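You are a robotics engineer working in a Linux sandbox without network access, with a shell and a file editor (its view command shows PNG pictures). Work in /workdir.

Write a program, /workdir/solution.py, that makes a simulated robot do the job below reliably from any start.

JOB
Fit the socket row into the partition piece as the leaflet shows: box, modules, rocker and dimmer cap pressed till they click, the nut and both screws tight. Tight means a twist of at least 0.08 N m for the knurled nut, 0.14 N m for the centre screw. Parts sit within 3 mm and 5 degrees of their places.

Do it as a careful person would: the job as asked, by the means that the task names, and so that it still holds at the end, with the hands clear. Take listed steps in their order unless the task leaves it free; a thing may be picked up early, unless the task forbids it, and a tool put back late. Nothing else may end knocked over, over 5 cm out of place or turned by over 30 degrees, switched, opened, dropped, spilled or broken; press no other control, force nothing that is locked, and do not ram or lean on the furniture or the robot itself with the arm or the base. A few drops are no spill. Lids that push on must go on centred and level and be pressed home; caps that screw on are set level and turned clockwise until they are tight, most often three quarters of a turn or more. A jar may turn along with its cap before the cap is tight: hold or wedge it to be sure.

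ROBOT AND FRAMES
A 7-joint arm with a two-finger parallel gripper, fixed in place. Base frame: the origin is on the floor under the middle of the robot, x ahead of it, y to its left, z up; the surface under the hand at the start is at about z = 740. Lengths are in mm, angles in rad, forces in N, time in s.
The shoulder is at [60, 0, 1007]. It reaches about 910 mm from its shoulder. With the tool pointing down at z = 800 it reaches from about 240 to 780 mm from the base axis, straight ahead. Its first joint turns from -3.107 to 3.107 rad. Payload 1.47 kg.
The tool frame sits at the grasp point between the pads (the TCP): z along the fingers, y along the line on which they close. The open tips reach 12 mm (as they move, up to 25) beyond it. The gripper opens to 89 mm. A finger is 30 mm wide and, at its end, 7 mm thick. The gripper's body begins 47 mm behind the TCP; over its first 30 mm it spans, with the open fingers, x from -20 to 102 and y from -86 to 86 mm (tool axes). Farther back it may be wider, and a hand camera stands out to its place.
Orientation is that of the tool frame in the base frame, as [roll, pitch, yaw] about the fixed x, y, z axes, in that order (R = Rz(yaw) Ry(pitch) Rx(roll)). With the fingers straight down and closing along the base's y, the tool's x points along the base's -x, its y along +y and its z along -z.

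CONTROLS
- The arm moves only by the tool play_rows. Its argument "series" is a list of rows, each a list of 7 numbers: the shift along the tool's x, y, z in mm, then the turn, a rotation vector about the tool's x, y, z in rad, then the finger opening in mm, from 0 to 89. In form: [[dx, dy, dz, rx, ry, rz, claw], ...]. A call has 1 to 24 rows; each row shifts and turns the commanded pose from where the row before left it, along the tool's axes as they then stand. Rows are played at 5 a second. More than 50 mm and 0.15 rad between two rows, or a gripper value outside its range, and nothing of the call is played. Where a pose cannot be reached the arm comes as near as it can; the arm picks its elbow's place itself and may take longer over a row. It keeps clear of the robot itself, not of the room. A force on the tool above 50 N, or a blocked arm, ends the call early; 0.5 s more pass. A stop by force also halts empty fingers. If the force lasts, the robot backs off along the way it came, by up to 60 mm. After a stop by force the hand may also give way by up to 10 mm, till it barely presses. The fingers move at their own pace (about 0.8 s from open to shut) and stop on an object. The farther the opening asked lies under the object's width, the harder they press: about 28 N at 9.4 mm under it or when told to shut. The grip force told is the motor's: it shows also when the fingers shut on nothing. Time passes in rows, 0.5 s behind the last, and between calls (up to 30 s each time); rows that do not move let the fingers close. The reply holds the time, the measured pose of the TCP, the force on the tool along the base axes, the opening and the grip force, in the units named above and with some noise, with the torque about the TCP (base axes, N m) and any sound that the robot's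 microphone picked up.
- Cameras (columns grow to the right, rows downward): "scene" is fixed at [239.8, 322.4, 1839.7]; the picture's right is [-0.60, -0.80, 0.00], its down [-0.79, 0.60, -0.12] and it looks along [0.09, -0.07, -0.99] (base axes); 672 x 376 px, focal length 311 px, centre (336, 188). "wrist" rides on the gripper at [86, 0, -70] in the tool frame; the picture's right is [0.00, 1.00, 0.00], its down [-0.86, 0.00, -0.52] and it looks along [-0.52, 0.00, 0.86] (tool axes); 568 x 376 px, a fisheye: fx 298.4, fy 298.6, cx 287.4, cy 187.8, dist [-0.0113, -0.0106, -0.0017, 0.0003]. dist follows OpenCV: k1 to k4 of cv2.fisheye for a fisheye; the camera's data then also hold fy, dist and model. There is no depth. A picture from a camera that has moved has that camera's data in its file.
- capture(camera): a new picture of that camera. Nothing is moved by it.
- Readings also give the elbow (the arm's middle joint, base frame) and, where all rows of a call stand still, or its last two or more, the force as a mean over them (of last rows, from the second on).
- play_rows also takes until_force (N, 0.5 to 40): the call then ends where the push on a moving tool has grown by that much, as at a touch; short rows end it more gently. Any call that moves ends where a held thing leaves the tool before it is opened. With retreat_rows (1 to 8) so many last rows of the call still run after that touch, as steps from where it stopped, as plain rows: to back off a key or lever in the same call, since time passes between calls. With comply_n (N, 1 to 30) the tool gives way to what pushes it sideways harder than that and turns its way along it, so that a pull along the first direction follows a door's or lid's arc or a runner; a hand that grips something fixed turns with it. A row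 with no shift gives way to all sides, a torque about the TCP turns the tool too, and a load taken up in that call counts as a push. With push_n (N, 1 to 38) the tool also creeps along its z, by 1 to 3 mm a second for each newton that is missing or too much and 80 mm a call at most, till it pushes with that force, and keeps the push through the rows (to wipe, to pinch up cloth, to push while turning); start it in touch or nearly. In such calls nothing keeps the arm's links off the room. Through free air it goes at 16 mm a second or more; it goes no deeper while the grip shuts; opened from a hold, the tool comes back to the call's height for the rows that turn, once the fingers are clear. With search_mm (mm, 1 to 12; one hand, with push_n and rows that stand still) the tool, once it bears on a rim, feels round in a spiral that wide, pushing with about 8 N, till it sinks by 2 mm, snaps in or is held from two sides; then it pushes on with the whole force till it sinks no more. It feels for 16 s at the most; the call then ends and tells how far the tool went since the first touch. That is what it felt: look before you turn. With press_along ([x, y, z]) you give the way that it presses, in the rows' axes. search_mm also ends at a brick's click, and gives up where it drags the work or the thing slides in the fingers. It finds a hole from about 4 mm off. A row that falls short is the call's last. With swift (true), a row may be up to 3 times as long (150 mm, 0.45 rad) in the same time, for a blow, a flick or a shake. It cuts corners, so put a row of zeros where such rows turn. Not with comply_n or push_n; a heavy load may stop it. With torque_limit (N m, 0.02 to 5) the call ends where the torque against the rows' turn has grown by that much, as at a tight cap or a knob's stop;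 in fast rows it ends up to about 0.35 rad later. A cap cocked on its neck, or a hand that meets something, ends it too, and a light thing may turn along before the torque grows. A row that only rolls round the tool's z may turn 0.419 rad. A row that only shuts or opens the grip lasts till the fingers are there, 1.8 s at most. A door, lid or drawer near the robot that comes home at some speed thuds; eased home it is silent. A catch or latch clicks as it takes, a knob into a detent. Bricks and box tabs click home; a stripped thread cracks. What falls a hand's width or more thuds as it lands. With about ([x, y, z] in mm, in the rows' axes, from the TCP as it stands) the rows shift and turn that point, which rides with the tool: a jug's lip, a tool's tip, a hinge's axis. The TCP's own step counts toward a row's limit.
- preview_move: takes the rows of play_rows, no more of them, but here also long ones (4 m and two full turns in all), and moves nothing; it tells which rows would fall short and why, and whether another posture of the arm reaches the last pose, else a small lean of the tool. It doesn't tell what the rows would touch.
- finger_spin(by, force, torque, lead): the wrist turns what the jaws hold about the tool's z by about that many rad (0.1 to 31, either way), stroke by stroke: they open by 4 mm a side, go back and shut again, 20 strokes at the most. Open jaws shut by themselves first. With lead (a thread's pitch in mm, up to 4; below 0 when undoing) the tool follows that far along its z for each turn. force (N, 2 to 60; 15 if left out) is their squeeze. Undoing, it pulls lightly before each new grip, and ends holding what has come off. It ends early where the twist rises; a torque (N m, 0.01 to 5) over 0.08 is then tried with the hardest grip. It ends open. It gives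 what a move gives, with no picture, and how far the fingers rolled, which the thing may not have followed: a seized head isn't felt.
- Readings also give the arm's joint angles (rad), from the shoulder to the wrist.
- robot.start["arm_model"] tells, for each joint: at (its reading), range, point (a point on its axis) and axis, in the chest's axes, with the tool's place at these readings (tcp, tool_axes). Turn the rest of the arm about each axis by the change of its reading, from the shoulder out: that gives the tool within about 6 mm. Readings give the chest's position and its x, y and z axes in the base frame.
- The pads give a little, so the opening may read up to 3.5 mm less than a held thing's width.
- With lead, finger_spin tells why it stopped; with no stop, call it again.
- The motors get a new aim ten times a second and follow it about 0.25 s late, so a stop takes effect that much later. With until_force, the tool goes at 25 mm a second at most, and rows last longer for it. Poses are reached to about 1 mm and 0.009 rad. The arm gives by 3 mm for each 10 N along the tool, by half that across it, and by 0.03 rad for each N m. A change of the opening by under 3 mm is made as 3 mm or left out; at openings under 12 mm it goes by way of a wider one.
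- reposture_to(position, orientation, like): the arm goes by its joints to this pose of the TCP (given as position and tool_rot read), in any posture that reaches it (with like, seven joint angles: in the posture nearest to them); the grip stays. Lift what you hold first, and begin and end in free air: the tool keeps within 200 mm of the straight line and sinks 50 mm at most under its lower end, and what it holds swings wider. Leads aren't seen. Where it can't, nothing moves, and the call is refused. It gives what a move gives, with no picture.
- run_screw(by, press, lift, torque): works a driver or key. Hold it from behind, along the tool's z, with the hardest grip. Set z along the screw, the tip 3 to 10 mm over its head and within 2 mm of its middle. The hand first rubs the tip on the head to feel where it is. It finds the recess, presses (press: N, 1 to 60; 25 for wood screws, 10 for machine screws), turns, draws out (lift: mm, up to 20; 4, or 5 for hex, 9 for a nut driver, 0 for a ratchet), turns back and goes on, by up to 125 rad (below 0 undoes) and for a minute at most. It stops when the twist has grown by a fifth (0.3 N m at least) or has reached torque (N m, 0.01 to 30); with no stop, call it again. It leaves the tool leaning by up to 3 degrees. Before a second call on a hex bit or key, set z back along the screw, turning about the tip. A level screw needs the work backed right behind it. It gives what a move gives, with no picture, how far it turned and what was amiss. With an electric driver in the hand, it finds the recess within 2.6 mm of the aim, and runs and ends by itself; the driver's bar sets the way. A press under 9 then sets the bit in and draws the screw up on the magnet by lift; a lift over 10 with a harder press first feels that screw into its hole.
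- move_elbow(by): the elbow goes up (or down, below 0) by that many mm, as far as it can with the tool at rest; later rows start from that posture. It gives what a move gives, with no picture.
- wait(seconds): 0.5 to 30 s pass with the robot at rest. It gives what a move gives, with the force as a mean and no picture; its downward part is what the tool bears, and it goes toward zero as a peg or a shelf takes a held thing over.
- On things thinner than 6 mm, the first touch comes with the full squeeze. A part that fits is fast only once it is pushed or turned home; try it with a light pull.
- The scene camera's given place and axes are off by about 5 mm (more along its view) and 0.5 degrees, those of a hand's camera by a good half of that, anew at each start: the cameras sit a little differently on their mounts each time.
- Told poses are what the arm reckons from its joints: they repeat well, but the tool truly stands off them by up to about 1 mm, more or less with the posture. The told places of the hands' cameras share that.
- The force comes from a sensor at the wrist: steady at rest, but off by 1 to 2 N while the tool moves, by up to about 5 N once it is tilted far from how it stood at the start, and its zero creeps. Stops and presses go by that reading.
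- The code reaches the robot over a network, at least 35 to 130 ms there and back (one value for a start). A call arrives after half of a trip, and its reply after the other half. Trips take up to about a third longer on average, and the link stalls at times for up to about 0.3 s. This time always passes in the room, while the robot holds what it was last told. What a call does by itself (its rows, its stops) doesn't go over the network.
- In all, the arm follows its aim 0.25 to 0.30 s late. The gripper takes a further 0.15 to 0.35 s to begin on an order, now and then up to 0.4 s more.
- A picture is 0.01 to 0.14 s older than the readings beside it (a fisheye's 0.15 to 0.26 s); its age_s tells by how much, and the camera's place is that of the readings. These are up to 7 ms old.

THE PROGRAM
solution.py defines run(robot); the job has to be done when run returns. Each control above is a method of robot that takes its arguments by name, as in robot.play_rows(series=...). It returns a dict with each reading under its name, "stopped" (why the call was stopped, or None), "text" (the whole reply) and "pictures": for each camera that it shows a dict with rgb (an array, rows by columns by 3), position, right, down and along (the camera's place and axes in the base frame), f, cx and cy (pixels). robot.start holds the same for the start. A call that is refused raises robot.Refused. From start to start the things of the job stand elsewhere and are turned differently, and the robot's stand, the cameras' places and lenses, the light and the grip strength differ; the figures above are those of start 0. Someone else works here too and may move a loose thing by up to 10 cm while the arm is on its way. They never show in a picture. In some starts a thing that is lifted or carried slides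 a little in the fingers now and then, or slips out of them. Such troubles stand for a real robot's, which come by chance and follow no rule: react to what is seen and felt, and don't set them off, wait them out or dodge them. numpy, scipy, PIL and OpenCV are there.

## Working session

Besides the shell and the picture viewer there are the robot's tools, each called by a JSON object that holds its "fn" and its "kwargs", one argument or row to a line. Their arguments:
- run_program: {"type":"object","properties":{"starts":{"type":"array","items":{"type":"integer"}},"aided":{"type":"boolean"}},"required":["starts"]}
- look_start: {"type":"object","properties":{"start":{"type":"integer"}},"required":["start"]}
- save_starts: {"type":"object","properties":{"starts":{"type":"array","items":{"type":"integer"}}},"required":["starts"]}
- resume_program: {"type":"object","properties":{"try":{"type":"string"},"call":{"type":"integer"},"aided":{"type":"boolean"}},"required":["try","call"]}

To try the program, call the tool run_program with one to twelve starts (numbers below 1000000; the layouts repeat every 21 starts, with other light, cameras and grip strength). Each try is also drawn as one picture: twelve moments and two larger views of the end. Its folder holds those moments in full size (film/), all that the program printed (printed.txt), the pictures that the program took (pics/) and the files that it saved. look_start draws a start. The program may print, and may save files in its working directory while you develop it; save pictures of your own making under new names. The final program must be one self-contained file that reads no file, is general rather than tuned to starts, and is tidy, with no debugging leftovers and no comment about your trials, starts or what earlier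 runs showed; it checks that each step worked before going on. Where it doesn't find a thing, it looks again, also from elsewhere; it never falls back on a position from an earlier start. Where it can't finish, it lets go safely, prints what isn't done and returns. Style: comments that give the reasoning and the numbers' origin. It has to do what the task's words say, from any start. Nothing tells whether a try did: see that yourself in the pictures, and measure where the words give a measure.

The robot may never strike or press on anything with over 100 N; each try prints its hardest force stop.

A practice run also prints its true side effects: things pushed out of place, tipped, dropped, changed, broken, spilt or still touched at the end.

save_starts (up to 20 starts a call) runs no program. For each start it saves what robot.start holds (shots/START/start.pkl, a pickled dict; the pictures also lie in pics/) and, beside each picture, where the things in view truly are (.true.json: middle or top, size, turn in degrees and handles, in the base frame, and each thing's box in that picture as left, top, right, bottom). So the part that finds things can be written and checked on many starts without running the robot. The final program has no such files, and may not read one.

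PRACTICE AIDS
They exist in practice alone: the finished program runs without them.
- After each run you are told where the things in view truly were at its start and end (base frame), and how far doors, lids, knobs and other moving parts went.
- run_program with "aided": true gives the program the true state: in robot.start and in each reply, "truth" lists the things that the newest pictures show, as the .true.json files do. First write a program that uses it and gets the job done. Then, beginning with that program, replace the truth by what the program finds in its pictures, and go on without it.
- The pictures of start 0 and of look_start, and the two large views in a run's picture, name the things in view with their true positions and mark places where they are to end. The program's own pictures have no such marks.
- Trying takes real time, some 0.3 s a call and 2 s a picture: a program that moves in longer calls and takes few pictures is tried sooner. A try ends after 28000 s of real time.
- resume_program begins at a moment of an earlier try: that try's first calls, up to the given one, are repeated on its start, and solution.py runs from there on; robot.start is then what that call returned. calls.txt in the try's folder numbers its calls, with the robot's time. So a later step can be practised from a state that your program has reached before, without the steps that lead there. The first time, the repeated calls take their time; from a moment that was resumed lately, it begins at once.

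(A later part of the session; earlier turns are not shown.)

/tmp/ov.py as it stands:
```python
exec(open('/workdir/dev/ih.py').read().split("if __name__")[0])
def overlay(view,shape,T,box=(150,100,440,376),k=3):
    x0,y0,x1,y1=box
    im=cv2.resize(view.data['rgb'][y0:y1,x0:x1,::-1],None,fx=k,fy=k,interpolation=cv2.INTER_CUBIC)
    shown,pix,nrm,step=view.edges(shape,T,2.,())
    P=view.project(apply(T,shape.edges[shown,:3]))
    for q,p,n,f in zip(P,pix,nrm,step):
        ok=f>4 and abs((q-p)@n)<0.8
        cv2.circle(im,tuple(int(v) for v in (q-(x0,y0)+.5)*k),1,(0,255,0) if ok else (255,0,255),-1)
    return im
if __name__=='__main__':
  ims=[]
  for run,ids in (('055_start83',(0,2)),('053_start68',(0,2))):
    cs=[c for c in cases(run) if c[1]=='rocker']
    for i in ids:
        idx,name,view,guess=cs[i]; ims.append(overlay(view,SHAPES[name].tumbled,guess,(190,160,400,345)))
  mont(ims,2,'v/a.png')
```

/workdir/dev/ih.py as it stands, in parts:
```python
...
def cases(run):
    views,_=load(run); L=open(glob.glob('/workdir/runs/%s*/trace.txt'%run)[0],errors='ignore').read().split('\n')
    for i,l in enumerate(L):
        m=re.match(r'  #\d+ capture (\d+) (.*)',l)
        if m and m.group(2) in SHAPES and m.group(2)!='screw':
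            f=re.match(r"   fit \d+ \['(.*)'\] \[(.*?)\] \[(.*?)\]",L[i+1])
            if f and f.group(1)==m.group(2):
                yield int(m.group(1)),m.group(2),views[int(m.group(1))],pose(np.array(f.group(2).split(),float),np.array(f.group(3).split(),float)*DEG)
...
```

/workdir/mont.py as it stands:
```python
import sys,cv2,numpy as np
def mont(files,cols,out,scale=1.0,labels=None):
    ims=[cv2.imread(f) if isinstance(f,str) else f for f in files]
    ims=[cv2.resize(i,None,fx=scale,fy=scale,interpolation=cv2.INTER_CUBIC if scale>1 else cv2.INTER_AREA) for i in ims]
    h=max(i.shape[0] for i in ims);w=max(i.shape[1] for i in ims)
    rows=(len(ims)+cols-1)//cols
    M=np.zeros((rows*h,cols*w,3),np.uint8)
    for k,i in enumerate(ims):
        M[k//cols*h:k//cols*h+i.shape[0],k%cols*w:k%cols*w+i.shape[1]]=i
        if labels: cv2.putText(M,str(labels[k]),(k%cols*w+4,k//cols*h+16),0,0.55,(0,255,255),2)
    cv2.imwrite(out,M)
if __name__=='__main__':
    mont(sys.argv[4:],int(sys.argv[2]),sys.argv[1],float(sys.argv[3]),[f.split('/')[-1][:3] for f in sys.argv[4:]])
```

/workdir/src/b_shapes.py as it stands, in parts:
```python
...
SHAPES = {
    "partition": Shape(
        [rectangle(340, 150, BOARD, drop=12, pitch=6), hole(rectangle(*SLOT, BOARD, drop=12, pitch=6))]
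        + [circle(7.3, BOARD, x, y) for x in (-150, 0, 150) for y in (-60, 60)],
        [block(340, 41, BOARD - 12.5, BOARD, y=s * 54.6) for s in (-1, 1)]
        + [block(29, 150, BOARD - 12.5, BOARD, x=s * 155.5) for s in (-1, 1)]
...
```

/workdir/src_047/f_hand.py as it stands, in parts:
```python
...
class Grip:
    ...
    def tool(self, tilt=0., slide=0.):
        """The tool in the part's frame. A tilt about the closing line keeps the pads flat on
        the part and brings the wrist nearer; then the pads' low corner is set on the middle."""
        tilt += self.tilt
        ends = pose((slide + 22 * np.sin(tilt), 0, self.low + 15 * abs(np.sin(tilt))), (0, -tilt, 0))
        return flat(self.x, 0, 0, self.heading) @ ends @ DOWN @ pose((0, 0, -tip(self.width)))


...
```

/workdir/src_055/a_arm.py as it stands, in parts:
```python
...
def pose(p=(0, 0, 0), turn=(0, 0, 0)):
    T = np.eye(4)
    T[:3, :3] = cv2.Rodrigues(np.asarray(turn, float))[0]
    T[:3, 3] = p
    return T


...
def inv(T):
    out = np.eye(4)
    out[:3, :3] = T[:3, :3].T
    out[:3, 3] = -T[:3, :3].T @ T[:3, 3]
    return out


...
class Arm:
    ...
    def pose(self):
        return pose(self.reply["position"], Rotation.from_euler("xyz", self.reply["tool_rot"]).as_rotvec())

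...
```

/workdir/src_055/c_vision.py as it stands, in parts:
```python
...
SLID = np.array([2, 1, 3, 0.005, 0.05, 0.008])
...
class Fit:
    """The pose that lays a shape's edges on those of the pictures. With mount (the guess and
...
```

```bash
cd /workdir; cat src/h_job.py
```

```text
# ---------------------------------------------------------------- the job

class Seat:
    """Where a part ends: place in the row and height of its foot over the bench. Coming down it
    can first touch at entry over that; under inside it is past every rim and can be pressed."""

    def __init__(self, x, z, entry, inside, clicks=False):
        self.pose, self.entry, self.inside, self.clicks = pose((x, 0, z)), entry, inside, clicks


SEATS = {
    "box": Seat(0, 18, 47, 43, True),
    "power module": Seat(PLACES[0], 38, 30, 2.6, True), "data module": Seat(PLACES[1], 38, 30, 2.6, True),
    "switch module": Seat(PLACES[2], 38, 30, 2.6, True), "dimmer module": Seat(PLACES[3], 38, 30, 2.6, True),
    "frame": Seat(0, 63, 37, 1.7),
    "socket cover": Seat(PLACES[0], 70, 8, 2), "data cover": Seat(PLACES[1], 70, 8, 2),
    "rocker": Seat(PLACES[2], 70, 10, 2.5, True), "dimmer cover": Seat(PLACES[3], 70, 30, 3.4),
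    "nut": Seat(PLACES[3], 79, 21, 12), "cap": Seat(PLACES[3], 80, 20, 10, True)}

FLOOR = 70 + COVER_FLOOR          # where a screw enters its cover, over the bench
STANDING = FLOOR + 7.6            # the top of a screw that stands on its thread


class Job(Hand):

    def __init__(self, robot):
        super().__init__(robot)
        self.rest = np.zeros(3)              # the force told in free air, just over a seat
        self.tight = set()

    def where(self):
        """The held part's pose in the partition's frame."""
        return inv(self.at["partition"]) @ self.arm.pose @ self.in_hand

    def ease(self, T, *rises):
        """A pose of the tool is the easier, the more room the arm has and the farther its joints are from their ends."""
        if not self.reachable(T, *rises):
            return -np.inf
        q = self.chain.solve(T)
        return min(0, clearance(self.links(q), self.solids()) - 10) - abs(q[6]) - abs(q[3] - 1.8)

    def easiest(self, targets, *rises):
        """Of poses for the held part in the partition's frame."""
        return max(targets, key=lambda target: self.ease(self.at["partition"] @ target @ inv(self.in_hand), *rises))

    def line_up(self, target, rise):
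        """Hover over a target and give the held part's pose for it. Part and partition are
        measured in one picture, so the errors of arm and camera drop out."""
        partition = self.at["partition"]
        self.travel(raised(partition @ target @ inv(self.in_hand), rise))
        view = self.snap()
        if not self.still_held(view):
            raise Trouble(f"the {self.held} has shifted in the fingers")
        fit = Fit(SHAPES["partition"], partition, [view], np.array([1, 1, 0.05, 0.001, 0.001, 0.005]), 4.,
                  self.blockers(view, "partition"))
        return (fit.pose if fit.good() else partition) @ target

    def lower(self, T, entry, inside):
        """Bring the tool down toward T. Where the part lands on a rim, one corner after the other is led in."""
        arm = self.arm
        arm.line(raised(T, entry + 4), until_force=8)
        self.rest = arm.force
        for corner in ((1, 1), (-1, -1), (1, -1), (-1, 1), (1, 1), None):
            arm.line(raised(T, -3), step=2, until_force=5)
            say('landed', arm.pose[2, 3] - T[2, 3], self.where()[:3, 3])
            if arm.pose[2, 3] < T[2, 3] + inside:
                return True
            if corner and self.lead_in(raised(T, arm.pose[2, 3] - T[2, 3]), *corner):
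                T = pose((*(arm.aim - T)[:2, 3], 0)) @ T
        return False

    def lead_in(self, landed, x, y):
        """The arm is placed no better than the half mm of play that the parts have. So a part is
        tipped till one corner hangs 2 mm low, and slid along its diagonal with 5 N on it (2.7 mm of the
        arm's give): that corner is caught by the opening and guides the rest. Gives whether it sank in."""
        arm, shape, foot = self.arm, shape_of(self.held), landed @ self.in_hand
        tipped = 2 * np.array([-y / max(shape.width, COVER), x / max(shape.length, COVER), 0])
        start = foot @ pose((-1.8 * x, -1.8 * y, 0), tipped) @ inv(self.in_hand)
        arm.play([raised(arm.aim, 3), raised(start, 3), raised(start, -2.7)], still=1)
        # What goes over something is caught on the way back.
        for way in (1, 1, 1, 1, 1, -1, -1, -1, -1):
            arm.shift(foot[:3, :3] @ (0.9 * way * x, 0.9 * way * y, 0) + 0.07 * (arm.force - self.rest) * (1, 1, 0), still=1)
            sunk = (foot - arm.pose @ self.in_hand)[2, 3] > 1.2
            say('led', x, y, (inv(foot) @ arm.pose @ self.in_hand)[:3, 3], arm.force - self.rest)
            if sunk:
                now = (arm.pose @ self.in_hand - foot)[:3, 3] + 0.1 * (arm.force - self.rest) * (1, 1, 0)
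                arm.line(pose(now) @ landed, still=1)
                return True
        arm.play([raised(arm.aim, 5), raised(landed, 3)])
        return False

    def raise_grip(self, name, place):
        """Fingers that reach down to a cover's foot keep it out of the frame. Turned by 10
        degrees it rests on the frame by its corners, and there it is gripped anew, higher up."""
        arm = self.arm
        rise = HIGH_GRIP[name] - apply(inv(self.in_hand), (0, 0, tip(arm.width)))[2]
        if rise < 1:
            return
        if not self.lower(place @ flat(0, 0, 0, 10 * DEG) @ inv(self.in_hand), SEATS[name].entry, FRAME_TOP - LEDGE + 2):
            raise Trouble(f"the {name} does not come down on the frame")
        lying = arm.pose @ self.in_hand
        arm.grip(arm.width + 8)
        arm.lift(rise)
        arm.grip(0)
        self.in_hand = inv(arm.pose) @ lying
        arm.lift(5)
        arm.line(raised(place @ inv(self.in_hand), FRAME_TOP - LEDGE + 5))
        self.still_held(self.snap())

    def drop_in(self, name, place):
        """Fingers round a module's plate get no deeper than the board; it falls the last 12 mm
        between the box's walls."""
        arm, T = self.arm, place @ inv(self.in_hand)
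        arm.line(raised(T, 40), until_force=8)
        self.rest = arm.force
        depth = max(1.5, self.level + BOARD + 1 - lowest(T @ fingers(arm.width)))
        arm.line(raised(T, depth), step=3, until_force=5, still=1)
        say('landed', arm.pose[2, 3] - T[2, 3], self.where()[:3, 3])
        self.let_go(2)
        self.at[name] = place

    def dropped_in(self, name, place):
        """Whether a part that slipped over its seat lies in it. An empty seat may show much the
        same outline, so the colour has to agree too."""
        arm, shape = self.arm, shape_of(name)
        if name not in self.last or name == "nut" or norm((self.last[name] - place)[:2, 3]) > 50:
            return False
        hovers = [raised(place @ flat(0, 0, 0, heading * DEG) @ DOWN, shape.height + HOVER) for heading in ALONG]
        arm.grip(89)
        self.travel(max(hovers, key=self.ease))
        view = self.snap().meter(self.at["partition"])
        fit = Fit(shape, place, [view], SEATED, 3., self.solids())
        say('dropped in?', fit.share, Survey([view], place, (9, 9)).off_colour(shape, place))
        return fit.good(0.8) and Survey([view], place, (9, 9)).off_colour(shape, place) < 0.6

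    def set_in(self, name):
        """Fetch a part and lower it into its seat. Gives the pose that it is to have."""
        seat = SEATS[name]
        if self.dropped_in(name, self.at["partition"] @ seat.pose):
            del self.last[name]
            return self.at["partition"] @ seat.pose
        self.fetch(name)
        turns = range(0, 360, 15 if name in ("nut", "cap") else 180)
        target = self.easiest([seat.pose @ flat(0, 0, 0, turn * DEG) for turn in turns], -3, seat.entry + 45)
        for _ in range(3):
            place = self.line_up(target, seat.entry + 45)
            if "module" in name and self.gripped > BLOCK + 10:
                self.drop_in(name, place)
                return place
            if name in HIGH_GRIP:
                self.raise_grip(name, place)
            T = place @ inv(self.in_hand)
            if self.lower(T, min(seat.entry, self.arm.pose[2, 3] - T[2, 3] - 4), seat.inside) and self.still_held(self.snap()):
                off = (self.arm.pose @ self.in_hand - place)[:3, 3]
                say('seated off', name, off)
                if off[2] < seat.inside + 0.5 and norm(off[:2]) < 3:
                    return place
            self.arm.line(raised(T, seat.entry + 45), step=10)
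        raise Trouble(f"the {name} does not go into its place")

    def press_home(self, name):
        """Press on a part's top with the fingertips, unless it stands too high to be in its guides.
        On the dimmer module they come down beside the bush and shut on it; open, they would splay."""
        arm, opening, part = self.arm, 20 * (name == "dimmer module"), self.at[name]
        top = RIM - 3 if name == "box" else BLOCK_TOP if opening else shape_of(name).height
        T = flat(*part[:2, 3], part[2, 3] + top + tip(opening), yaw_of(arm.aim)) @ DOWN
        arm.line(raised(T, 25), step=10)
        if name == "box":
            # Across the divider, which would else get between the fingers.
            T = T @ flat(0, 0, 0, -np.sign(arm.joints[6]) * np.pi / 2)
            arm.line(raised(T, 25))
        arm.grip(opening)
        self.rest = arm.force
        arm.line(raised(T, -8), step=2, until_force=5)
        say('touched', arm.pose[2, 3] - T[2, 3])
        if arm.pose[2, 3] < T[2, 3] + SEATS[name].inside + 2:
            arm.grip(0)
            arm.press(self.rest)
            arm.grip(opening)

    def leave(self, name, place):
        """Rise from a fitted part and see that it stays, within the task's 3 mm and 5 degrees."""
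        arm = self.arm
        arm.lift(HOVER)
        arm.grip(89)
        view = self.snap()
        fit = Fit(shape_of(name), place, [view], SEATED, 5., self.blockers(view, name))
        off = inv(place) @ fit.pose
        say(name, 'off its place', off[:3, 3], turn_of(off) / DEG, fit.share)
        self.at[name], snapped, arm.heard = fit.pose, arm.snapped, ""
        if not fit.good(0.6):
            self.lose(name)
            raise Trouble(f"the {name} is not seen in its place")
        if norm(off[:3, 3]) > 3 or norm(turn_of(off)) > 5 * DEG:
            raise Trouble(f"the {name} sits askew")
        if SEATS[name].clicks and not snapped:
            raise Trouble(f"the {name} does not click")
        self.at[name] = place
        self.fitted.add(name)

    def fit_part(self, name):
        arm, clicks = self.arm, SEATS[name].clicks
        # After a trouble, a part that has clicked already is left where it is.
        place = self.at["partition"] @ SEATS[name].pose if arm.snapped and name in self.at else self.set_in(name)
        if self.held:
            if clicks:
                arm.press(self.rest)
            self.let_go(3)
        # It may have been let fall, or have slid in the fingers before it clicked.
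        if clicks and not arm.snapped:
            self.at[name] = place
            self.press_home(name)
        self.leave(name, place)

    def fit_nut(self, name):
        arm, place = self.arm, self.set_in(name)
        for count in range(6):
            stopped = arm.call("finger_spin", by=20, force=15, torque=0.14, lead=1.)
            arm.resync()
            say('spun', self.where()[:3, 3])
            if stopped:
                break
            if count == 0:
                # The nut is on its thread now; the open fingers rise so as not to end on the cover.
                arm.opening = arm.width
                arm.lift(2)
        self.let_go(3)
        if not (stopped and "torque asked for" in stopped):
            raise Trouble("the nut does not get tight")
        self.leave(name, place)

    def peck(self, T):
        """Find a screw's hole by straight pecks on a widening spiral. Dragged sideways the
        screw would tilt in the pads, and a tilted screw jams in its thread."""
        arm, centre, height, through = self.arm, T, 10., False
        arm.line(raised(T, height + 2), until_force=8)
        for count in range(45):
            radius = 0.7 if through else 0.4 * np.sqrt(count)
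            aim = pose((radius * np.cos(2.4 * count), radius * np.sin(2.4 * count), 0)) @ centre
            arm.play([raised(arm.aim, 1.5)] * 2 + [raised(aim, height + 1.5)], still=1)
            arm.line(raised(aim, -2), step=1, until_force=3)
            height = arm.pose[2, 3] - T[2, 3]
            say('pecked', height, self.where()[:3, 3], arm.reply["moment"])
            if height < 1.7:
                return
            # Under the cover's 3 mm floor comes the module's hole; the cover slides to meet it.
            if height < 5 and not through:
                centre = pose((*(arm.pose - T)[:2, 3], 0)) @ T
            through = height < 5
        raise Trouble("the screw does not go into its hole")

    def stand_screw(self, name, x):
        """The hand is pitched nearly level so that the screw hangs upright. Pointing along the
        row, the fingers pass over the data cover's blocks and can set it 6 mm deep."""
        arm = self.arm
        self.fetch(name)
        seat = self.at["partition"] @ pose((x, 0, FLOOR - 6)) @ inv(SCREW_TIP)
        self.travel(raised(seat @ inv(self.in_hand), 55))
        self.peck(seat @ inv(self.in_hand))
        self.let_go(3)
        arm.lift(50)
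        head = apply(self.at["partition"], (x, 0, STANDING - 1))
        view = self.look(head, 230)
        # The log of green / blue is about 1 on the brass head and under 0.2 on either cover.
        if view:
            _, green, blue = np.median(view.sample(view.project(head + circle(5.5, 0)[:, :3])[None])[0], 0) + 12
            say('standing', np.log(green / blue))
            if np.log(green / blue) < 0.4:
                self.lose(name)
                raise Trouble(f"the {name} does not stand in its hole")
        self.fitted.add(name)

    def drive_screw(self, name, x):
        arm = self.arm
        target = self.easiest([flat(x, 0, STANDING - BIT, turn * DEG) for turn in range(0, 360, 30)], -10, 30)
        T = self.line_up(target, 30) @ inv(self.in_hand)
        # A touch on the board in front of the frame tells just how far the tip stands out.
        board = pose(self.at["partition"][:3, :3] @ (0, -57, BOARD - STANDING)) @ T
        arm.line(raised(board, 30 + STANDING - BOARD))
        arm.line(raised(board, 5), step=5, until_force=4)
        arm.line(raised(board, -8), step=1, until_force=3)
        T = raised(T, arm.pose[2, 3] - board[2, 3])
        say('board touch', arm.pose[2, 3] - board[2, 3])
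        arm.lift(15 + STANDING - BOARD)
        arm.line(raised(T, 15))
        for aside in [(0, 0)] + [(r * np.cos(a), r * np.sin(a)) for r in (2, 3.6) for a in np.arange(6) * np.pi / 3 + r]:
            aim = pose((*aside, 0)) @ T
            arm.line(raised(aim, 5), step=5, until_force=4, still=1)
            # The arm's aim is coarse in angle, which counts at the end of the long driver.
            aim = pose((*((aim - arm.pose) @ self.in_hand)[:2, 3], 0)) @ aim
            self.rest, untwisted = arm.force, arm.twist
            arm.line(raised(aim, -6), step=1, until_force=3)
            touch = arm.pose[2, 3] - T[2, 3]
            say('bit touch', aside, self.where()[:3, 3], touch)
            # In the recess the tip stands 2 mm under the top of a standing head, 4.8 mm once the
            # screw is driven; beside the head it stands 5.7 mm under it or more.
            if -5.3 < touch < -1.1:
                arm.heard = ""
                for _ in range(5):
                    # The driver runs while it is pushed on, till its clutch clicks.
                    arm.play([], still=8, push_n=13, press_along=[float(v) for v in -arm.aim[2, :3]])
                    if "click" in arm.heard:
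                        break
                say('driven', arm.twist - untwisted, self.where()[:3, 3], 'click' in arm.heard)
                # The clutch slips at 0.5 N m or more, well over the 0.14 N m that is asked for.
                if arm.twist - untwisted > 0.25:
                    self.tight.add(name)
                self.draw_bit(untwisted)
                if name in self.tight:
                    arm.lift(25, step=3, until_force=8)
                    return
            arm.lift(8, step=3)
        raise Trouble("the bit finds no recess")

    def draw_bit(self, untwisted):
        """The clutch leaves the bit wedged in the screw, and a pull of 5 N may undo a module. So the
        hand pulls with 3 N only and gives way to the twist, rocking a little, till the bit is out."""
        arm, low = self.arm, self.arm.pose[2, 3]
        for count in range(25):
            axis = (arm.aim @ self.in_hand)[:3, 3]
            give = (arm.force - self.rest + 3 * UP) * (0.15, 0.15, 0.3)
            turn = 0.09 * (arm.twist - untwisted) + 0.015 * (-1) ** count
            arm.line(pose(axis + give, (0, 0, turn)) @ pose(-axis) @ arm.aim, still=2)
            say('drawn', arm.pose[2, 3] - low, arm.force - self.rest, round(arm.twist - untwisted, 2), round(yaw_of(arm.pose), 3))
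            if arm.pose[2, 3] > low + 3:
                return arm.resync()
        raise Trouble("the bit sticks in its screw")

    def tighten_screws(self):
        self.fetch("driver")
        for name, x in zip(SCREWS, PLACES[1::-1]):
            if name not in self.tight:
                self.drive_screw(name, x)
        self.put_driver_back()

    def clear_opening(self):
        """What lies under the opening would be shut in by the box. One part may be in the way of another."""
        for name in sorted((*PARTS, *SCREWS), key=lambda name: -shape_of(name).height) * 2:
            if name in self.at and self.in_opening(name):
                self.attempt(lambda: (self.take(name), self.set_down()), tries=2)
        self.account_for("box")
        if any(self.in_opening(name) for name in (*PARTS, *SCREWS) if name in self.at):
            raise Trouble("a part lies under the opening")

    def attempt(self, step, *arguments, tries=4):
        """Try a step till it works. Gives None then, else the last trouble."""
        self.arm.heard = ""
        for _ in range(tries):
            try:
                step(*arguments)
                return None
            except Trouble as error:
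                trouble = error
                say('TROUBLE', trouble); print('TROUBLE', trouble); save(self, 'trouble%d' % _N[0])
            for _ in range(3):
                try:
                    self.recover()
                    break
                except Trouble as error:
                    say('TROUBLE in recover', error); print('TROUBLE in recover', error)
            else:
                break
        return trouble

    def steps(self):
        """The leaflet's steps in its order."""
        def fit(*names):
            return [(f"the {name}", self.fit_nut if name == "nut" else self.fit_part, name) for name in names]

        return [("finding the parts", self.explore), ("clearing the opening", self.clear_opening),
                *fit("box", "power module", "data module", "switch module", "dimmer module", "frame",
                     "socket cover", "data cover"),
                ("the data cover's screw", self.stand_screw, SCREWS[0], PLACES[1]),
                ("the socket cover's screw", self.stand_screw, SCREWS[1], PLACES[0]),
                ("tightening the screws", self.tighten_screws), *fit("rocker", "dimmer cover", "nut", "cap")]
```

```bash
cd /workdir; cat src/b_shapes.py
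```

```text
# ---------------------------------------------------------------- shapes
# Sizes were measured in close pictures. A part's frame has its origin under its middle and
# its x along the row. An edge sample is: point, tangent, and the depth of the face under the
# edge, given below 0 where the edge is rounded and shows only as an outline.

def stroke(a, b, count, drop=0.):
    a, b = np.array(a, float), np.array(b, float)
    share = 0.06 + 0.88 * (np.arange(count)[:, None] + 0.5) / count
    return np.c_[a + (b - a) * share, np.tile((b - a) / norm(b - a), (count, 1)), np.full(count, drop)]


def rectangle(length, width, z, x=0., y=0., drop=0., pitch=3.):
    corners = [(x + i * length / 2, y + j * width / 2, z) for i, j in ((-1, -1), (1, -1), (1, 1), (-1, 1))]
    return np.vstack([stroke(corners[i], corners[(i + 1) % 4], max(2, int((length, width)[i % 2] / pitch)), drop)
                      for i in range(4)])


def circle(diameter, z, x=0., y=0., drop=0.):
    a = np.linspace(0, 2 * np.pi, max(10, int(diameter * 1.3)), endpoint=False)
    return np.c_[x + diameter / 2 * np.cos(a), y + diameter / 2 * np.sin(a), 0 * a + z,
                 -np.sin(a), np.cos(a), 0 * a, 0 * a + drop]


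def walls(length, width, low, high):
    """A block's foot and its upright edges."""
    return np.vstack([rectangle(length, width, low)] + [stroke((x, y, low), (x, y, high), int((high - low) / 3))
                                                        for x in (-length / 2, length / 2) for y in (-width / 2, width / 2)])


def barrel(diameter, height):
    """Lines down a round part's side, every 15 degrees."""
    ends = diameter / 2 * np.exp(1j * np.arange(24) * np.pi / 12)
    return np.vstack([stroke((end.real, end.imag, 0), (end.real, end.imag, height), 10) for end in ends])


def hole(edges):
    """Outlines run with the material on their left, so a hole's runs the other way round."""
    return edges * (1, 1, 1, -1, -1, -1, 1)


def apply_edges(T, edges):
    return np.c_[apply(T, edges[:, :3]), edges[:, 3:6] @ T[:3, :3].T, edges[:, 6]]


def block(length, width, low, high, x=0., y=0.):
    """A solid is the matrix that takes the cube from -1 to 1 to it, so poses move it."""
    return pose((x, y, (low + high) / 2)) @ np.diag([length / 2, width / 2, (high - low) / 2, 1])


def beam(a, b, half):
    """A solid round the line from a to b."""
    solid = pose((a + b) / 2, Rotation.align_vectors([b - a], [UP])[0].as_rotvec())
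    return solid @ np.diag([half, half, norm(b - a) / 2 + half / 2, 1])


def clearance(A, B, enough=40.):
    """The least gap between two sets of solids, by separating axes; below 0 they overlap."""
    apart = A[:, None, :3, 3] - B[None, :, :3, 3]
    size = [np.linalg.norm(S[:, :3, :3], axis=(1, 2)) for S in (A, B)]
    i, j = np.nonzero(np.linalg.norm(apart, axis=2) < size[0][:, None] + size[1] + enough)
    if not len(i):
        return enough
    a, b = A[i, :3, :3].swapaxes(1, 2), B[j, :3, :3].swapaxes(1, 2)
    axes = np.concatenate([a, b, np.cross(a[:, :, None], b[:, None]).reshape(-1, 9, 3)], 1)
    lengths = np.linalg.norm(axes, axis=2)
    gaps = np.abs((axes * apart[i, j, None]).sum(2)) - np.abs(axes @ np.concatenate([a, b], 1).swapaxes(1, 2)).sum(2)
    return min(enough, np.where(lengths > 1e-3, gaps / (lengths + 1e-9), -1e3).max(1).min())


def lowest(solids):
    return (solids[:, 2, 3] - np.abs(solids[:, 2, :3]).sum(1)).min()


def hidden(eye, points, solids, grow=0.):
    """Which points have a solid between them and the eye."""
    if not len(solids):
        return np.zeros(len(points), bool)
    half = np.linalg.norm(solids[:, :3, :3], axis=1)[:, None]
    axes = solids[:, :3, :3] / half
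    start = (eye - solids[:, None, :3, 3]) @ axes
    ray = (points - eye) @ axes + 1e-9
    a, b = (-half - grow - start) / ray, (half + grow - start) / ray
    enter, leave = np.minimum(a, b).max(2), np.maximum(a, b).min(2)
    return ((enter < leave) & (leave > 0) & (enter < 1)).any(0)


def spots(xs, ys, z):
    return np.array([(x, y, z) for x in xs for y in ys], float)


class Shape:
    """tone is the colour at the points of face, as tone() gives it. slack is how many pixels an
    edge may be off: more on a bevel, which shows now one border, now the other. turn is the
    range of headings that look different. The edges below are sought only once it has tumbled."""

    def __init__(self, edges, solids, tone, face, below=(), slack=0.8, turn=(0, 180)):
        self.edges, self.solids, self.tone, self.face = np.vstack(edges), np.array(solids), np.array(tone), face
        self.slack, self.turn, self.round = slack, turn, turn == (0, 0)
        reach = np.abs(self.solids[:, :3, 3]) + np.abs(self.solids[:, :3, :3]).sum(2)
        self.length, self.width, self.height = reach.max(0) * (2, 2, 1)
        self.tumbled = copy(self)
        self.tumbled.edges, self.tumbled.tumbled = np.vstack([*edges, *below]), self.tumbled
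        self.tumbled.slack = max(slack, 1.1)
        self.tumbled.samples = len(self.tumbled.edges) - 220 * self.round      # of a barrel's 24 lines only two show
        if self.round:
            self.tumbled.face = face - self.height / 2 * UP

    def middle(self, T):
        return apply(T, self.height / 2 * UP)

    def showing(self, T, eye):
        """The edge samples that the part itself leaves in sight. Of the lines down a round
        part's side only those show that lie on its outline."""
        points = apply(T, self.edges[:, :3])
        shown = ~hidden(eye, points, T @ self.solids, -0.4)
        if self.round:
            ray, out = apply(inv(T), eye)[:2] - self.edges[:, :2], self.edges[:, :2]
            grazing = np.abs((ray * out).sum(1)) < np.sin(7.5 * DEG) * np.linalg.norm(ray, axis=1) * np.linalg.norm(out, axis=1)
            shown = np.where(self.edges[:, 5] > 0.99, grazing, shown)
        return shown


PITCH = 71.                                  # from one place of the row to the next
PLACES = (np.arange(4) - 1.5) * PITCH
BOARD = 62.5                                 # the partition's top over the bench
SLOT = (282., 68.2)                          # its opening
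PLATE, BLOCK_TOP, BLOCK = 28., 38., 46.      # a module's plate, and the block that stands on it
BUSH = 10.                                   # the threaded bush on the dimmer module
RIM = 45.                                    # the box's rim over its bottom
FRAME_TOP, LEDGE = 12., 7.                   # the frame's face, and the ledge that bears the covers
COVER, COVER_FLOOR = 55., 9.                 # a cover's side, and the floor that bears its screw
LEANING = pose(turn=(57 * DEG, 0, 0))        # the leaflet's slope
BIT, DRIVER = 6., 225.6                      # the driver's tip and top over the bench when it is in its block
HEAD, SHANK, SCREW = 9., 10.5, 15.           # a screw: width of the head, length under it and in all
# A screw's frame is that of one lying on head and tip, with the head over the origin and the
# tip toward -x. This is where its tip then is, with z up its axis.
SCREW_TIP = pose((0, 0, 4.8), (0, 76.5 * DEG, 0)) @ pose((0, 0, -12.5))
WHITE, RED = (-0.12, 0.27, 0.39), (0.87, 0.2, -0.7)


def module(tone, *edges, extra=()):
    """Under the plate hangs a body with a catch on two sides."""
    return Shape([rectangle(70, 70, PLATE), rectangle(BLOCK, BLOCK, PLATE), rectangle(42, 42, BLOCK_TOP, drop=-10),
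                  rectangle(5, 5, PLATE, y=30), rectangle(5, 5, PLATE, y=-30), *edges],
                 [block(70, 70, PLATE - 1.5, PLATE), block(38, 38, 0, PLATE), block(BLOCK, 12, 10, PLATE),
                  block(BLOCK, BLOCK, PLATE - 4, PLATE + 6), block(42, 42, PLATE, BLOCK_TOP), *extra],
                 tone, spots((-15, 15), (-15, 15), BLOCK_TOP),
                 [walls(38, 38, 0, PLATE - 4), rectangle(BLOCK, BLOCK, PLATE - 1.5), rectangle(70, 70, PLATE - 1.5),
                  rectangle(5, 5, PLATE - 1.5, y=30), rectangle(5, 5, PLATE - 1.5, y=-30)])


def corners(z, out=19):
    return spots((-out, out), (-out, out), z)


def cover(height, bore, edges, solids, tone, **options):
    """Underneath, a cover is a tray that goes over its module's block."""
    tray = [block(COVER, 3.5, 0, 6, y=s * 25.75) for s in (-1, 1)] + [block(3.5, COVER, 0, 6, x=s * 25.75) for s in (-1, 1)]
    below = [walls(COVER, COVER, 0, height), rectangle(48, 48, 0), rectangle(48, 48, 6)] + [circle(bore, 6)] * (bore > 0)
    return Shape(edges, [block(COVER, COVER, 6, COVER_FLOOR), *tray, *solids], tone, corners(height), below, **options)


SHAPES = {
    "partition": Shape(
        [rectangle(340, 150, BOARD, drop=12, pitch=6), hole(rectangle(*SLOT, BOARD, drop=12, pitch=6))]
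        + [circle(7.3, BOARD, x, y) for x in (-150, 0, 150) for y in (-60, 60)],
        [block(340, 41, BOARD - 12.5, BOARD, y=s * 54.6) for s in (-1, 1)]
        + [block(29, 150, BOARD - 12.5, BOARD, x=s * 155.5) for s in (-1, 1)]
        + [block(340, 34, 0, BOARD - 12.5, y=s * 57) for s in (-1, 1)],
        (-0.34, 0.19, 0.24), spots((-100, -50, 50, 100), (-55, 55), BOARD),
        [rectangle(340, 150, BOARD - 12.5, pitch=6), rectangle(*SLOT, BOARD - 12.5, pitch=6), walls(340, 148, 0, BOARD - 12.5)]),
    # The leaflet leans back from its front edge, which is its origin; the slab stands for its prop too.
    "leaflet": Shape(
        [apply_edges(LEANING, stroke(a, b, count)) for a, b, count in
         (((-210, 0, 0), (210, 0, 0), 30), ((210, 0, 0), (210, 30, 0), 15), ((-210, 30, 0), (-210, 0, 0), 15))],
        [LEANING @ block(420, 316, -60, 0, y=158), block(420, 90, 0, 160, y=150)],
        (-0.08, 0.2, 0), apply(LEANING, spots(range(-190, 191, 20), (8, 30, 60), 0)), slack=1.5, turn=(-35, 35)),
    # The driver as it stands in its block: the cross on its top and the black pads on two sides.
    "driver": Shape(
        [rectangle(12, 2.7, DRIVER, pitch=1.5), rectangle(2.7, 12, DRIVER, pitch=1.5)]
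        + [apply_edges(pose((0, s * 21.5, 163.7), (np.pi / 2, 0, 0)), rectangle(25.9, 64, 0, pitch=2)) for s in (-1, 1)],
        [block(42, 42, 120, DRIVER), block(26, 26, 92, 120), block(6, 6, BIT, 92)], RED, corners(DRIVER - 12, 11),
        [walls(40, 40, 120, DRIVER), rectangle(40, 40, DRIVER), stroke((0, 0, BIT), (0, 0, 92), 20)]),
    # The block is as brown as the bench, so it is told by the driver that stands in it.
    "tool block": Shape(
        [rectangle(70, 105, 70), rectangle(12, 2.7, DRIVER, pitch=1), rectangle(2.7, 12, DRIVER, pitch=1)],
        [block(70, 105, 0, 70)], RED, corners(DRIVER, 11), slack=1.5),
    "box": Shape(
        [rectangle(286.6, 73.2, RIM, pitch=4), rectangle(276.4, 62.8, RIM, pitch=4)]
        + [circle(20, 3, x) for x in PLACES],
        [block(280.4, 2, 0, RIM, y=s * 32.4) for s in (-1, 1)] + [block(2, 66.8, 0, RIM, x=s * 139.2) for s in (-1, 1)]
        + [block(286, 5, RIM - 1, RIM, y=s * 34) for s in (-1, 1)] + [block(5, 73, RIM - 1, RIM, x=s * 140.7) for s in (-1, 1)]
        + [block(280, 66, 0, 2)] + [block(2, 64, 0, RIM - 3, x=x) for x in (-PITCH, 0, PITCH)]
        + [block(7, 7, 0, RIM + 1, x, s * 30) for x in PLACES for s in (-1, 1)],
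        (0.77, -0.5, -0.87), spots(np.r_[PLACES - 18, PLACES + 18], (-12, 12), 3), [walls(280.4, 66.8, 0, RIM - 1)]),
    "frame": Shape(
        [rectangle(292.4, 79.4, FRAME_TOP, drop=-12, pitch=4)] + [rectangle(47, 47, LEDGE, x, pitch=4) for x in PLACES]
        + [hole(rectangle(56, 56, FRAME_TOP, x, drop=5, pitch=4)) for x in PLACES],
        [block(294, 12.5, 0, FRAME_TOP, y=s * 34.25) for s in (-1, 1)]
        + [block(15, 81, 0, FRAME_TOP, x=x) for x in (-PITCH, 0, PITCH)]
        + [block(12.5, 81, 0, FRAME_TOP, x=s * 140.75) for s in (-1, 1)]
        + [block(280, 5, 0, LEDGE, y=s * 26) for s in (-1, 1)] + [block(24, 56, 0, LEDGE, x=x) for x in (-PITCH, 0, PITCH)]
        + [block(5, 56, 0, LEDGE, x=s * 132.5) for s in (-1, 1)],
        WHITE, spots((-PITCH, 0, PITCH), (-20, 0, 20), FRAME_TOP),
        [walls(294, 81, 0, FRAME_TOP)] + [rectangle(47, 47, 0, x, pitch=4) for x in PLACES]),
    "dimmer module": module((-0.8, -0.3, -0.1), extra=[block(BUSH, BUSH, BLOCK_TOP, 48), block(6, 6, 48, 60)]),
    "data module": module((-0.6, 0.9, -0.55), rectangle(5, 5, BLOCK_TOP), rectangle(12, 12, BLOCK_TOP, 14),
                          rectangle(12, 12, BLOCK_TOP, -14)),
    "power module": module((-0.11, 0.27, -0.8), rectangle(5, 5, BLOCK_TOP), circle(6, BLOCK_TOP, 9.5),
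                           circle(6, BLOCK_TOP, -9.5)),
    "switch module": module((-0.13, 0.28, -0.08), rectangle(14, 24, BLOCK_TOP)),
    "socket cover": cover(
        15, 5.3, [rectangle(COVER, COVER, 15, drop=15), hole(circle(38.1, 15, drop=6)), circle(5.3, COVER_FLOOR),
                  circle(5, COVER_FLOOR, 9.5), circle(5, COVER_FLOOR, -9.5)],
        [block(COVER, 8, 6, 15, y=s * 23.5) for s in (-1, 1)] + [block(8, COVER, 6, 15, x=s * 23.5) for s in (-1, 1)], RED),
    "data cover": cover(
        14, 5.3, [rectangle(16.8, 53.8, 14, s * 18.3, drop=5) for s in (-1, 1)]
        + [rectangle(12, 12, 14, s * 18, pitch=2) for s in (-1, 1)] + [circle(5.3, COVER_FLOOR)],
        [block(17.5, COVER, 6, 14, s * 18.75) for s in (-1, 1)], (-0.24, 0.43, 0.13)),
    "dimmer cover": cover(9, 10.6, [rectangle(COVER, COVER, 9, drop=9), circle(10.6, 9)], [], WHITE, turn=(0, 90)),
    "rocker": cover(13.2, 0, [rectangle(54, 54, 13.2, drop=13), stroke((-27, 0, 14), (27, 0, 14), 18)],
                    [block(54, 54, 6, 13.2)], (-0.13, 0.29, 0.1), slack=2.),
    # From close by its rounded top shows no edge but the outline, and the dark line on it shows two.
    "held rocker": cover(13.2, 0, [rectangle(54, 54, 13.2, drop=-13), rectangle(COVER, COVER, 0)]
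                         + [stroke((-26, y, 14), (26, y, 14), 12) for y in (-0.55, 0.55)],
                         [block(54, 54, 6, 13.2)], None, slack=1.2),
    # The cap is black but for the disc on its top; of its outline only the foot is sharp.
    "cap": Shape([circle(25.8, 22), circle(35.7, 20.5, drop=-20), circle(36.4, 0)],
                 [flat(0, 0, 0, a * DEG) @ block(35, 9.4, 0, 20.5) for a in range(0, 180, 30)] + [block(18, 18, 0, 22)],
                 (-0.03, 0.1, -0.7), circle(31, 22)[:, :3], [circle(28.5, 0), barrel(36.2, 20)], slack=1.2, turn=(0, 0)),
    "nut": Shape([circle(21, 9, drop=9), circle(12, 9)], [flat(0, 0, 0, a * DEG) @ block(20.4, 5.4, 0, 9) for a in range(0, 180, 30)],
                 (0.05, -0.3, -0.1), circle(16.5, 9)[:, :3],
                 [circle(21, 0), circle(12, 0), barrel(21, 9)], turn=(0, 0)),
    # A hand screwdriver and a wooden strip with two holes are only in the way.
    "hand driver": Shape([rectangle(62, 32, 22, x=-57), rectangle(90, 5.4, 15, x=50, pitch=5)],
                         [block(106, 34, 0, 22, x=-53), block(100, 6, 0, 15, x=50)],
                         (-0.08, 0.23, -0.7), spots((-75, -60, -45), (-4, 4), 28), slack=2.5, turn=(0, 360)),
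    "strip": Shape([rectangle(22, 90, 14), circle(5.4, 14, y=22.5), circle(5.4, 14, y=-22.5)], [block(22, 90, 0, 14)],
                   (0.07, -0.13, 0.05), spots((-4, 4), (-34, 0, 34), 14), slack=1.5),
    "screw": Shape([circle(HEAD, 0)], [SCREW_TIP @ block(4.5, 4.5, 0, SHANK), SCREW_TIP @ block(HEAD, HEAD, SHANK, SCREW)],
                   None, None),
}


@lru_cache
def fingers(opening):
    """The fingers in the tool's frame. Their outline was felt against an edge: 7 mm thick at
    the tip, 14 up to 40 mm from it, then widening to the knuckle."""
    end = tip(opening)
    steps = (7, 0, 10), (14, 10, 40), (19, 40, 46), (26, 46, 52), (34, 52, 56), (43, 56, 75)
    return np.array([block(30, thick, end - far, end - near, y=side * (opening + thick) / 2)
                     for side in (-1, 1) for thick, near, far in steps])


@lru_cache
def hand_body(opening):
    """As the scene camera shows them: the fingers' links, the tapering body, the wrist's last
    link, the camera and its stalk, and a small box on the back."""
    return np.array([block(30, opening + 90, -85, -47), block(46, 98, -75, -47), block(58, 98, -105, -75),
                     block(76, 98, -150, -105), block(90, 100, -250, -150), block(36, 26, -102, -62, x=89),
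                     block(44, 10, -128, -90, x=56), block(26, 38, -120, -78, x=-43)])


def hand(opening):
    return np.concatenate([fingers(opening), hand_body(opening)])
```

```bash
cd /workdir; grep -n "capture 10[5-9] \|capture 11[0-2] " -A6 runs/055_start82/trace.txt | grep -v "^--" | cut -c1-220 | head -90; cat dev/lib.py
```

```text
1147:  #670 capture 105 dimmer cover
1148-   fit 253 ['dimmer cover'] [424.08 732.71 830.91] [  0.12   0.01 -30.8 ] share 0.84 n 38 str 0.53
1149-   fit 254 ['dimmer cover'] [422.64 729.76 832.61] [  1.52  -0.4  -30.77] share 0.28 n 39 str 0.14
1150-   fit 255 ['dimmer cover'] [423.85 732.45 830.02] [ -0.38   0.24 -30.91] share 0.91 n 57 str 0.63
1151-   fit 256 ['dimmer cover'] [425.64 735.68 829.01] [  0.74  -0.06 -31.  ] share 0.18 n 57 str 0.11
1152-   fit 257 ['dimmer cover'] [425.94 737.97 824.74] [  0.26   0.05 -30.86] share 0.17 n 65 str 0.08
1153-   fit 258 ['dimmer cover'] [429.61 738.87 820.6 ] [  0.95  -0.25 -30.87] share 0.27 n 71 str 0.13
1162:  #674 capture 106 dimmer cover
1163-   fit 263 ['dimmer cover'] [208.57 392.82 830.03] [-0.03 -0.07 44.59] share 0.92 n 38 str 0.68
1164-in hand [-16.57  -0.03  23.03] [-28.09 -28.07  86.76]
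1165-  #675 rows16 {'until_force': 4} t 1107.3 [208.5, 392.4, 780.6] F [0.5, 0.0, -0.2] w 54.7 27.6 j3 0.74 
1166-  #676 rows8 {'until_force': 3} t 1109.4 [208.9, 392.7, 769.5] F [0.4, 0.1, -0.1] w 54.7 27.8 j3 0.73 stopped in row 8: FORCE
1167-set down 1.0239643936679386 roll 0.0 lean 35.865270548168375
1168-  #677 rows3  t 1111.0 [208.9, 392.7, 769.5] F [0.5, 0.0, -0.4] w 67.2 0.0 j3 0.73 
1175:  #683 capture 107 None
1176-   fit 264 ['dimmer cover'] [209.53 392.74 740.73] [-0.01  0.02 44.5 ] share 0.94 n 85 str 0.75
1177-  #684 rows3  t 1121.5 [208.8, 393.0, 852.8] F [-0.1, 0.0, -0.7] w 70.8 0.1 j3 0.86 
1178-  #685 rows1  t 1122.3 [208.8, 392.8, 838.4] F [0.2, 0.1, -0.6] w 70.8 0.2 j3 0.85 
1179-  #686 rows13 {'until_force': 6} t 1125.8 [209.5, 392.7, 763.6] F [0.2, 0.1, -0.5] w 70.8 0.0 j3 0.69 
1180-  #687 rows3  t 1127.9 [209.3, 392.7, 763.4] F [0.0, 0.3, -0.2] w 54.7 27.9 j3 0.69 
1181-  #688 rows4  t 1129.3 [209.5, 393.1, 853.8] F [0.4, 0.5, -0.5] w 54.7 27.3 j3 0.86 
1183:  #690 capture 108 dimmer cover
1184-   fit 265 ['dimmer cover'] [209.66 393.41 830.55] [-0.12  0.01 44.48] share 0.71 n 55 str 0.53
1185-   fit 266 ['dimmer cover'] [209.7  393.39 835.56] [ 0.89 -2.49 44.47] share 0.16 n 56 str 0.07
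1186-   fit 267 ['dimmer cover'] [209.46 393.2  830.3 ] [-0.19  0.09 44.57] share 0.73 n 56 str 0.54
1187-   fit 268 ['dimmer cover'] [210.07 394.93 823.42] [ 0.04 -0.32 44.52] share 0.36 n 56 str 0.26
1188-   fit 269 ['dimmer cover'] [209.4  392.61 819.95] [ 0.17 -0.76 44.48] share 0.41 n 56 str 0.28
1189-   fit 270 ['dimmer cover'] [208.46 391.91 818.65] [-0.07 -0.1  44.51] share 0.40 n 57 str 0.27
1198:  #694 capture 109 dimmer cover
1199-   fit 275 ['dimmer cover'] [573.45 267.41 884.9 ] [ -0.25  -0.01 -44.93] share 1.00 n 56 str 0.69
1200-in hand [ 0.1   0.02 23.2 ] [-0.02  0.27  0.01]
1201-   fit 276 ['partition'] [498.73 343.29 740.1 ] [  0.01   0.01 -45.11] share 1.00 n 100 str 0.71
1202-  #695 rows2 {'until_force': 8} t 1139.0 [573.7, 268.0, 866.6] F [0.1, 0.2, -0.7] w 54.7 27.6 j3 0.04 
1203-  #696 rows19 {'until_force': 5} t 1143.0 [574.3, 268.3, 839.4] F [-0.2, -0.3, 0.3] w 54.7 27.5 j3 0.03 stopped in row 17: FORCE
1204-landed 6.1318078050873055 [106.22   1.13  76.1 ]
1211:  #703 capture 110 dimmer cover
1212-   fit 277 ['dimmer cover'] [573.54 267.08 819.21] [ -0.07   0.07 -45.47] share 0.95 n 56 str 0.68
1213-in hand [ 0.77 -0.22 25.88] [-0.11  0.48  0.38]
1214-  #704 rows1 {'until_force': 8} t 1150.4 [573.1, 267.3, 845.1] F [0.2, 0.7, -0.9] w 55.2 27.8 j3 0.01 
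1215-  #705 rows7 {'until_force': 5} t 1152.0 [573.6, 268.0, 841.4] F [0.2, 0.3, 0.2] w 55.2 27.8 j3 0.01 stopped in row 5: FORCE
1216-landed 5.440704507360238 [106.5    0.87  75.41]
1217-  #706 rows4  t 1153.4 [573.7, 267.6, 841.3] F [2.5, 0.3, 2.1] w 55.2 28.7 j3 0.02 
1250:  #725 capture 111 dimmer cover
1251-   fit 278 ['dimmer cover'] [574.23 267.05 811.4 ] [  0.02  -0.25 -45.16] share 0.88 n 56 str 0.59
1252-in hand [ 0.7  -0.17 26.  ] [-0.1   0.39  0.35]
1253-seated off dimmer cover [ 0.32 -0.78  1.33]
1254-  #726 rows3  t 1173.6 [572.6, 267.4, 837.6] F [0.3, 0.2, -0.8] w 64.1 0.0 j3 0.00 
1255-  #727 rows3  t 1174.8 [573.0, 267.2, 927.6] F [0.0, 0.0, -0.8] w 64.1 0.0 j3 0.00 
1256-  #728 rows3  t 1176.5 [573.0, 267.3, 927.6] F [0.0, 0.1, -0.8] w 88.8 0.1 j3 0.00 
1258:  #730 capture 112 None
1259-   fit 279 ['dimmer cover'] [573.68 267.75 809.42] [  0.14   0.03 -45.59] share 0.93 n 72 str 0.48
1260-dimmer cover off its place [-0.1  -0.22 -0.65] [ 0.11  0.07 -0.48] 0.9305555555555556
1261-== saved the dimmer cover at call 730
1262-grip nut heading 45.0 lean 0.0027469303001106797 opening 37.0 tool [-0.    0.   25.69] 21 True cost 0.0
1263-  #731 rows3  t 1178.8 [573.0, 267.3, 927.6] F [0.0, 0.1, -0.6] w 88.8 0.1 j3 0.00 
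1264-  #732 reposture_to  t 1181.1 [652.5, -52.6, 855.8] F [0.0, 0.3, -0.8] w 88.8 0.1 j3 -0.01 
import sys,glob,pickle,os
os.chdir('/workdir')
for _f in sorted(glob.glob('/workdir/src/[a-y]_*.py'))+['/workdir/dev/trace.py']: exec(compile(open(_f).read(),_f,'exec'))
_DRAW[0]=False
sys.path.insert(0,'/workdir')
from mont import mont
def load(run):
    D=pickle.load(open(glob.glob('/workdir/runs/%s*/views.pkl'%run)[0],'rb'))
    out=[]
    for e in D['views']:
        v=View(e['pic'],e['tool'],e['opening']); v.camera=e['camera']; v.tag=e['tag']; v.truth=e['truth']; v.opening=e['opening']; v.call=e['call']; out.append(v)
    return out,D
```

```bash
cd /workdir; grep -n "capture 5[0-3] " -A5 runs/053_start67/trace.txt | grep -v "^--" | cut -c1-220 | head -60
```

```text
516:  #298 capture 50 frame
517-   fit 114 ['frame'] [446.52 151.23 828.74] [  0.01   0.05 -45.52] share 0.83 n 264 str 0.62
518-   fit 115 ['frame'] [446.52 151.23 828.74] [ -0.01   0.06 -45.52] share 0.84 n 264 str 0.62
519-   fit 116 ['frame'] [449.31 149.97 826.32] [ -0.05  -1.02 -45.85] share 0.45 n 276 str 0.32
520-   fit 117 ['frame'] [446.12 150.41 819.99] [  0.48   1.64 -44.67] share 0.21 n 299 str 0.14
521-   fit 118 ['frame'] [446.81 153.13 813.48] [ -0.28  -0.34 -45.03] share 0.18 n 310 str 0.12
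531:  #302 capture 51 frame
532-   fit 124 ['frame'] [461.95 138.03 829.07] [  0.04   0.11 -45.51] share 0.93 n 225 str 0.68
533-in hand [-71.28  -0.21  16.36] [-0.03 -0.17  0.42]
534-  #303 rows16 {'until_force': 4} t 488.2 [511.8, 87.3, 768.1] F [-0.2, 0.4, 0.3] w 80.8 27.6 j3 0.00 
535-  #304 rows9 {'until_force': 3} t 490.7 [512.3, 87.3, 756.0] F [0.3, 0.4, 0.4] w 80.8 28.0 j3 0.00 stopped in row 9: FORCE
536-set down 0.1293458563917511 roll 0.0 lean 0.1725205684207303
544:  #311 capture 52 None
545-   fit 125 ['frame'] [462.15 137.39 739.48] [ -0.04  -0.09 -45.46] share 0.92 n 380 str 0.74
546-  #312 rows3  t 499.4 [461.8, 138.0, 845.9] F [-0.1, 0.7, 1.1] w 88.9 0.1 j3 0.06 
547-  #313 rows1  t 500.2 [461.9, 137.4, 831.1] F [0.0, 0.6, 0.8] w 88.9 0.0 j3 0.06 
548-  #314 rows13 {'until_force': 6} t 503.8 [462.2, 137.7, 755.4] F [-0.2, 0.4, 0.7] w 88.9 0.0 j3 0.05 
549-  #315 rows3  t 505.6 [462.2, 137.4, 756.4] F [-0.4, 0.4, 1.4] w 81.2 28.1 j3 0.05 
552:  #318 capture 53 frame
553-   fit 126 ['frame'] [461.85 137.36 829.05] [  0.08   0.   -45.56] share 0.92 n 270 str 0.69
554-in hand [-0.22  0.32 16.95] [-0.08 -0.03 -0.05]
555-  #319 rows10  t 510.6 [498.5, 343.2, 900.6] F [-0.1, 0.6, 0.0] w 81.2 27.4 j3 0.14 
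556-  #320 reposture_to  t 511.6 [499.1, 342.5, 900.7] F [-0.4, 0.5, 0.0] w 81.2 28.3 j3 0.01 
557-  #321 rows1  t 512.4 [499.0, 342.6, 901.6] F [-0.3, 0.5, 0.2] w 81.2 27.9 j3 0.01 
```

```bash
cd /workdir; cat > /tmp/a.py <<'EOF'
exec(open('/tmp/ov.py').read().split("if __name__=='__main__':\n  ims")[0])
ims=[]
for idx,name,view,guess in cases('055_start82'):
    if idx in (108,109):
        print(idx,(inv(view.tool)@guess)[:3,3])
        ims.append(overlay(view,SHAPES[name],guess,(170,150,420,345)))
        for a in (4,-4):
            f=Fit(SHAPES[name],view.tool@pose((a,0,0))@inv(view.tool)@guess,[view],SLID,6.,about=view.tool@pose((0,0,18)))
            print(a,f.share,f.strength,(inv(view.tool)@f.pose)[:3,3])
            if a==4: ims.append(overlay(view,SHAPES[name],f.pose,(170,150,420,345)))
mont(ims,2,'v/a.png')
EOF
python3 /tmp/a.py
```

```text
108 [ 0.38 -0.   22.85]
4 0.847457627118644 0.6634526700755369 [ 4.69  0.02 21.52]
-4 0.7321428571428571 0.5372099797497818 [-0.11 -0.01 23.25]
109 [ 0.1   0.02 23.2 ]
4 0.7966101694915254 0.4837982212670194 [ 4.42  0.06 21.84]
-4 0.38181818181818183 0.17449719674476322 [-4.64  0.08 23.21]
```

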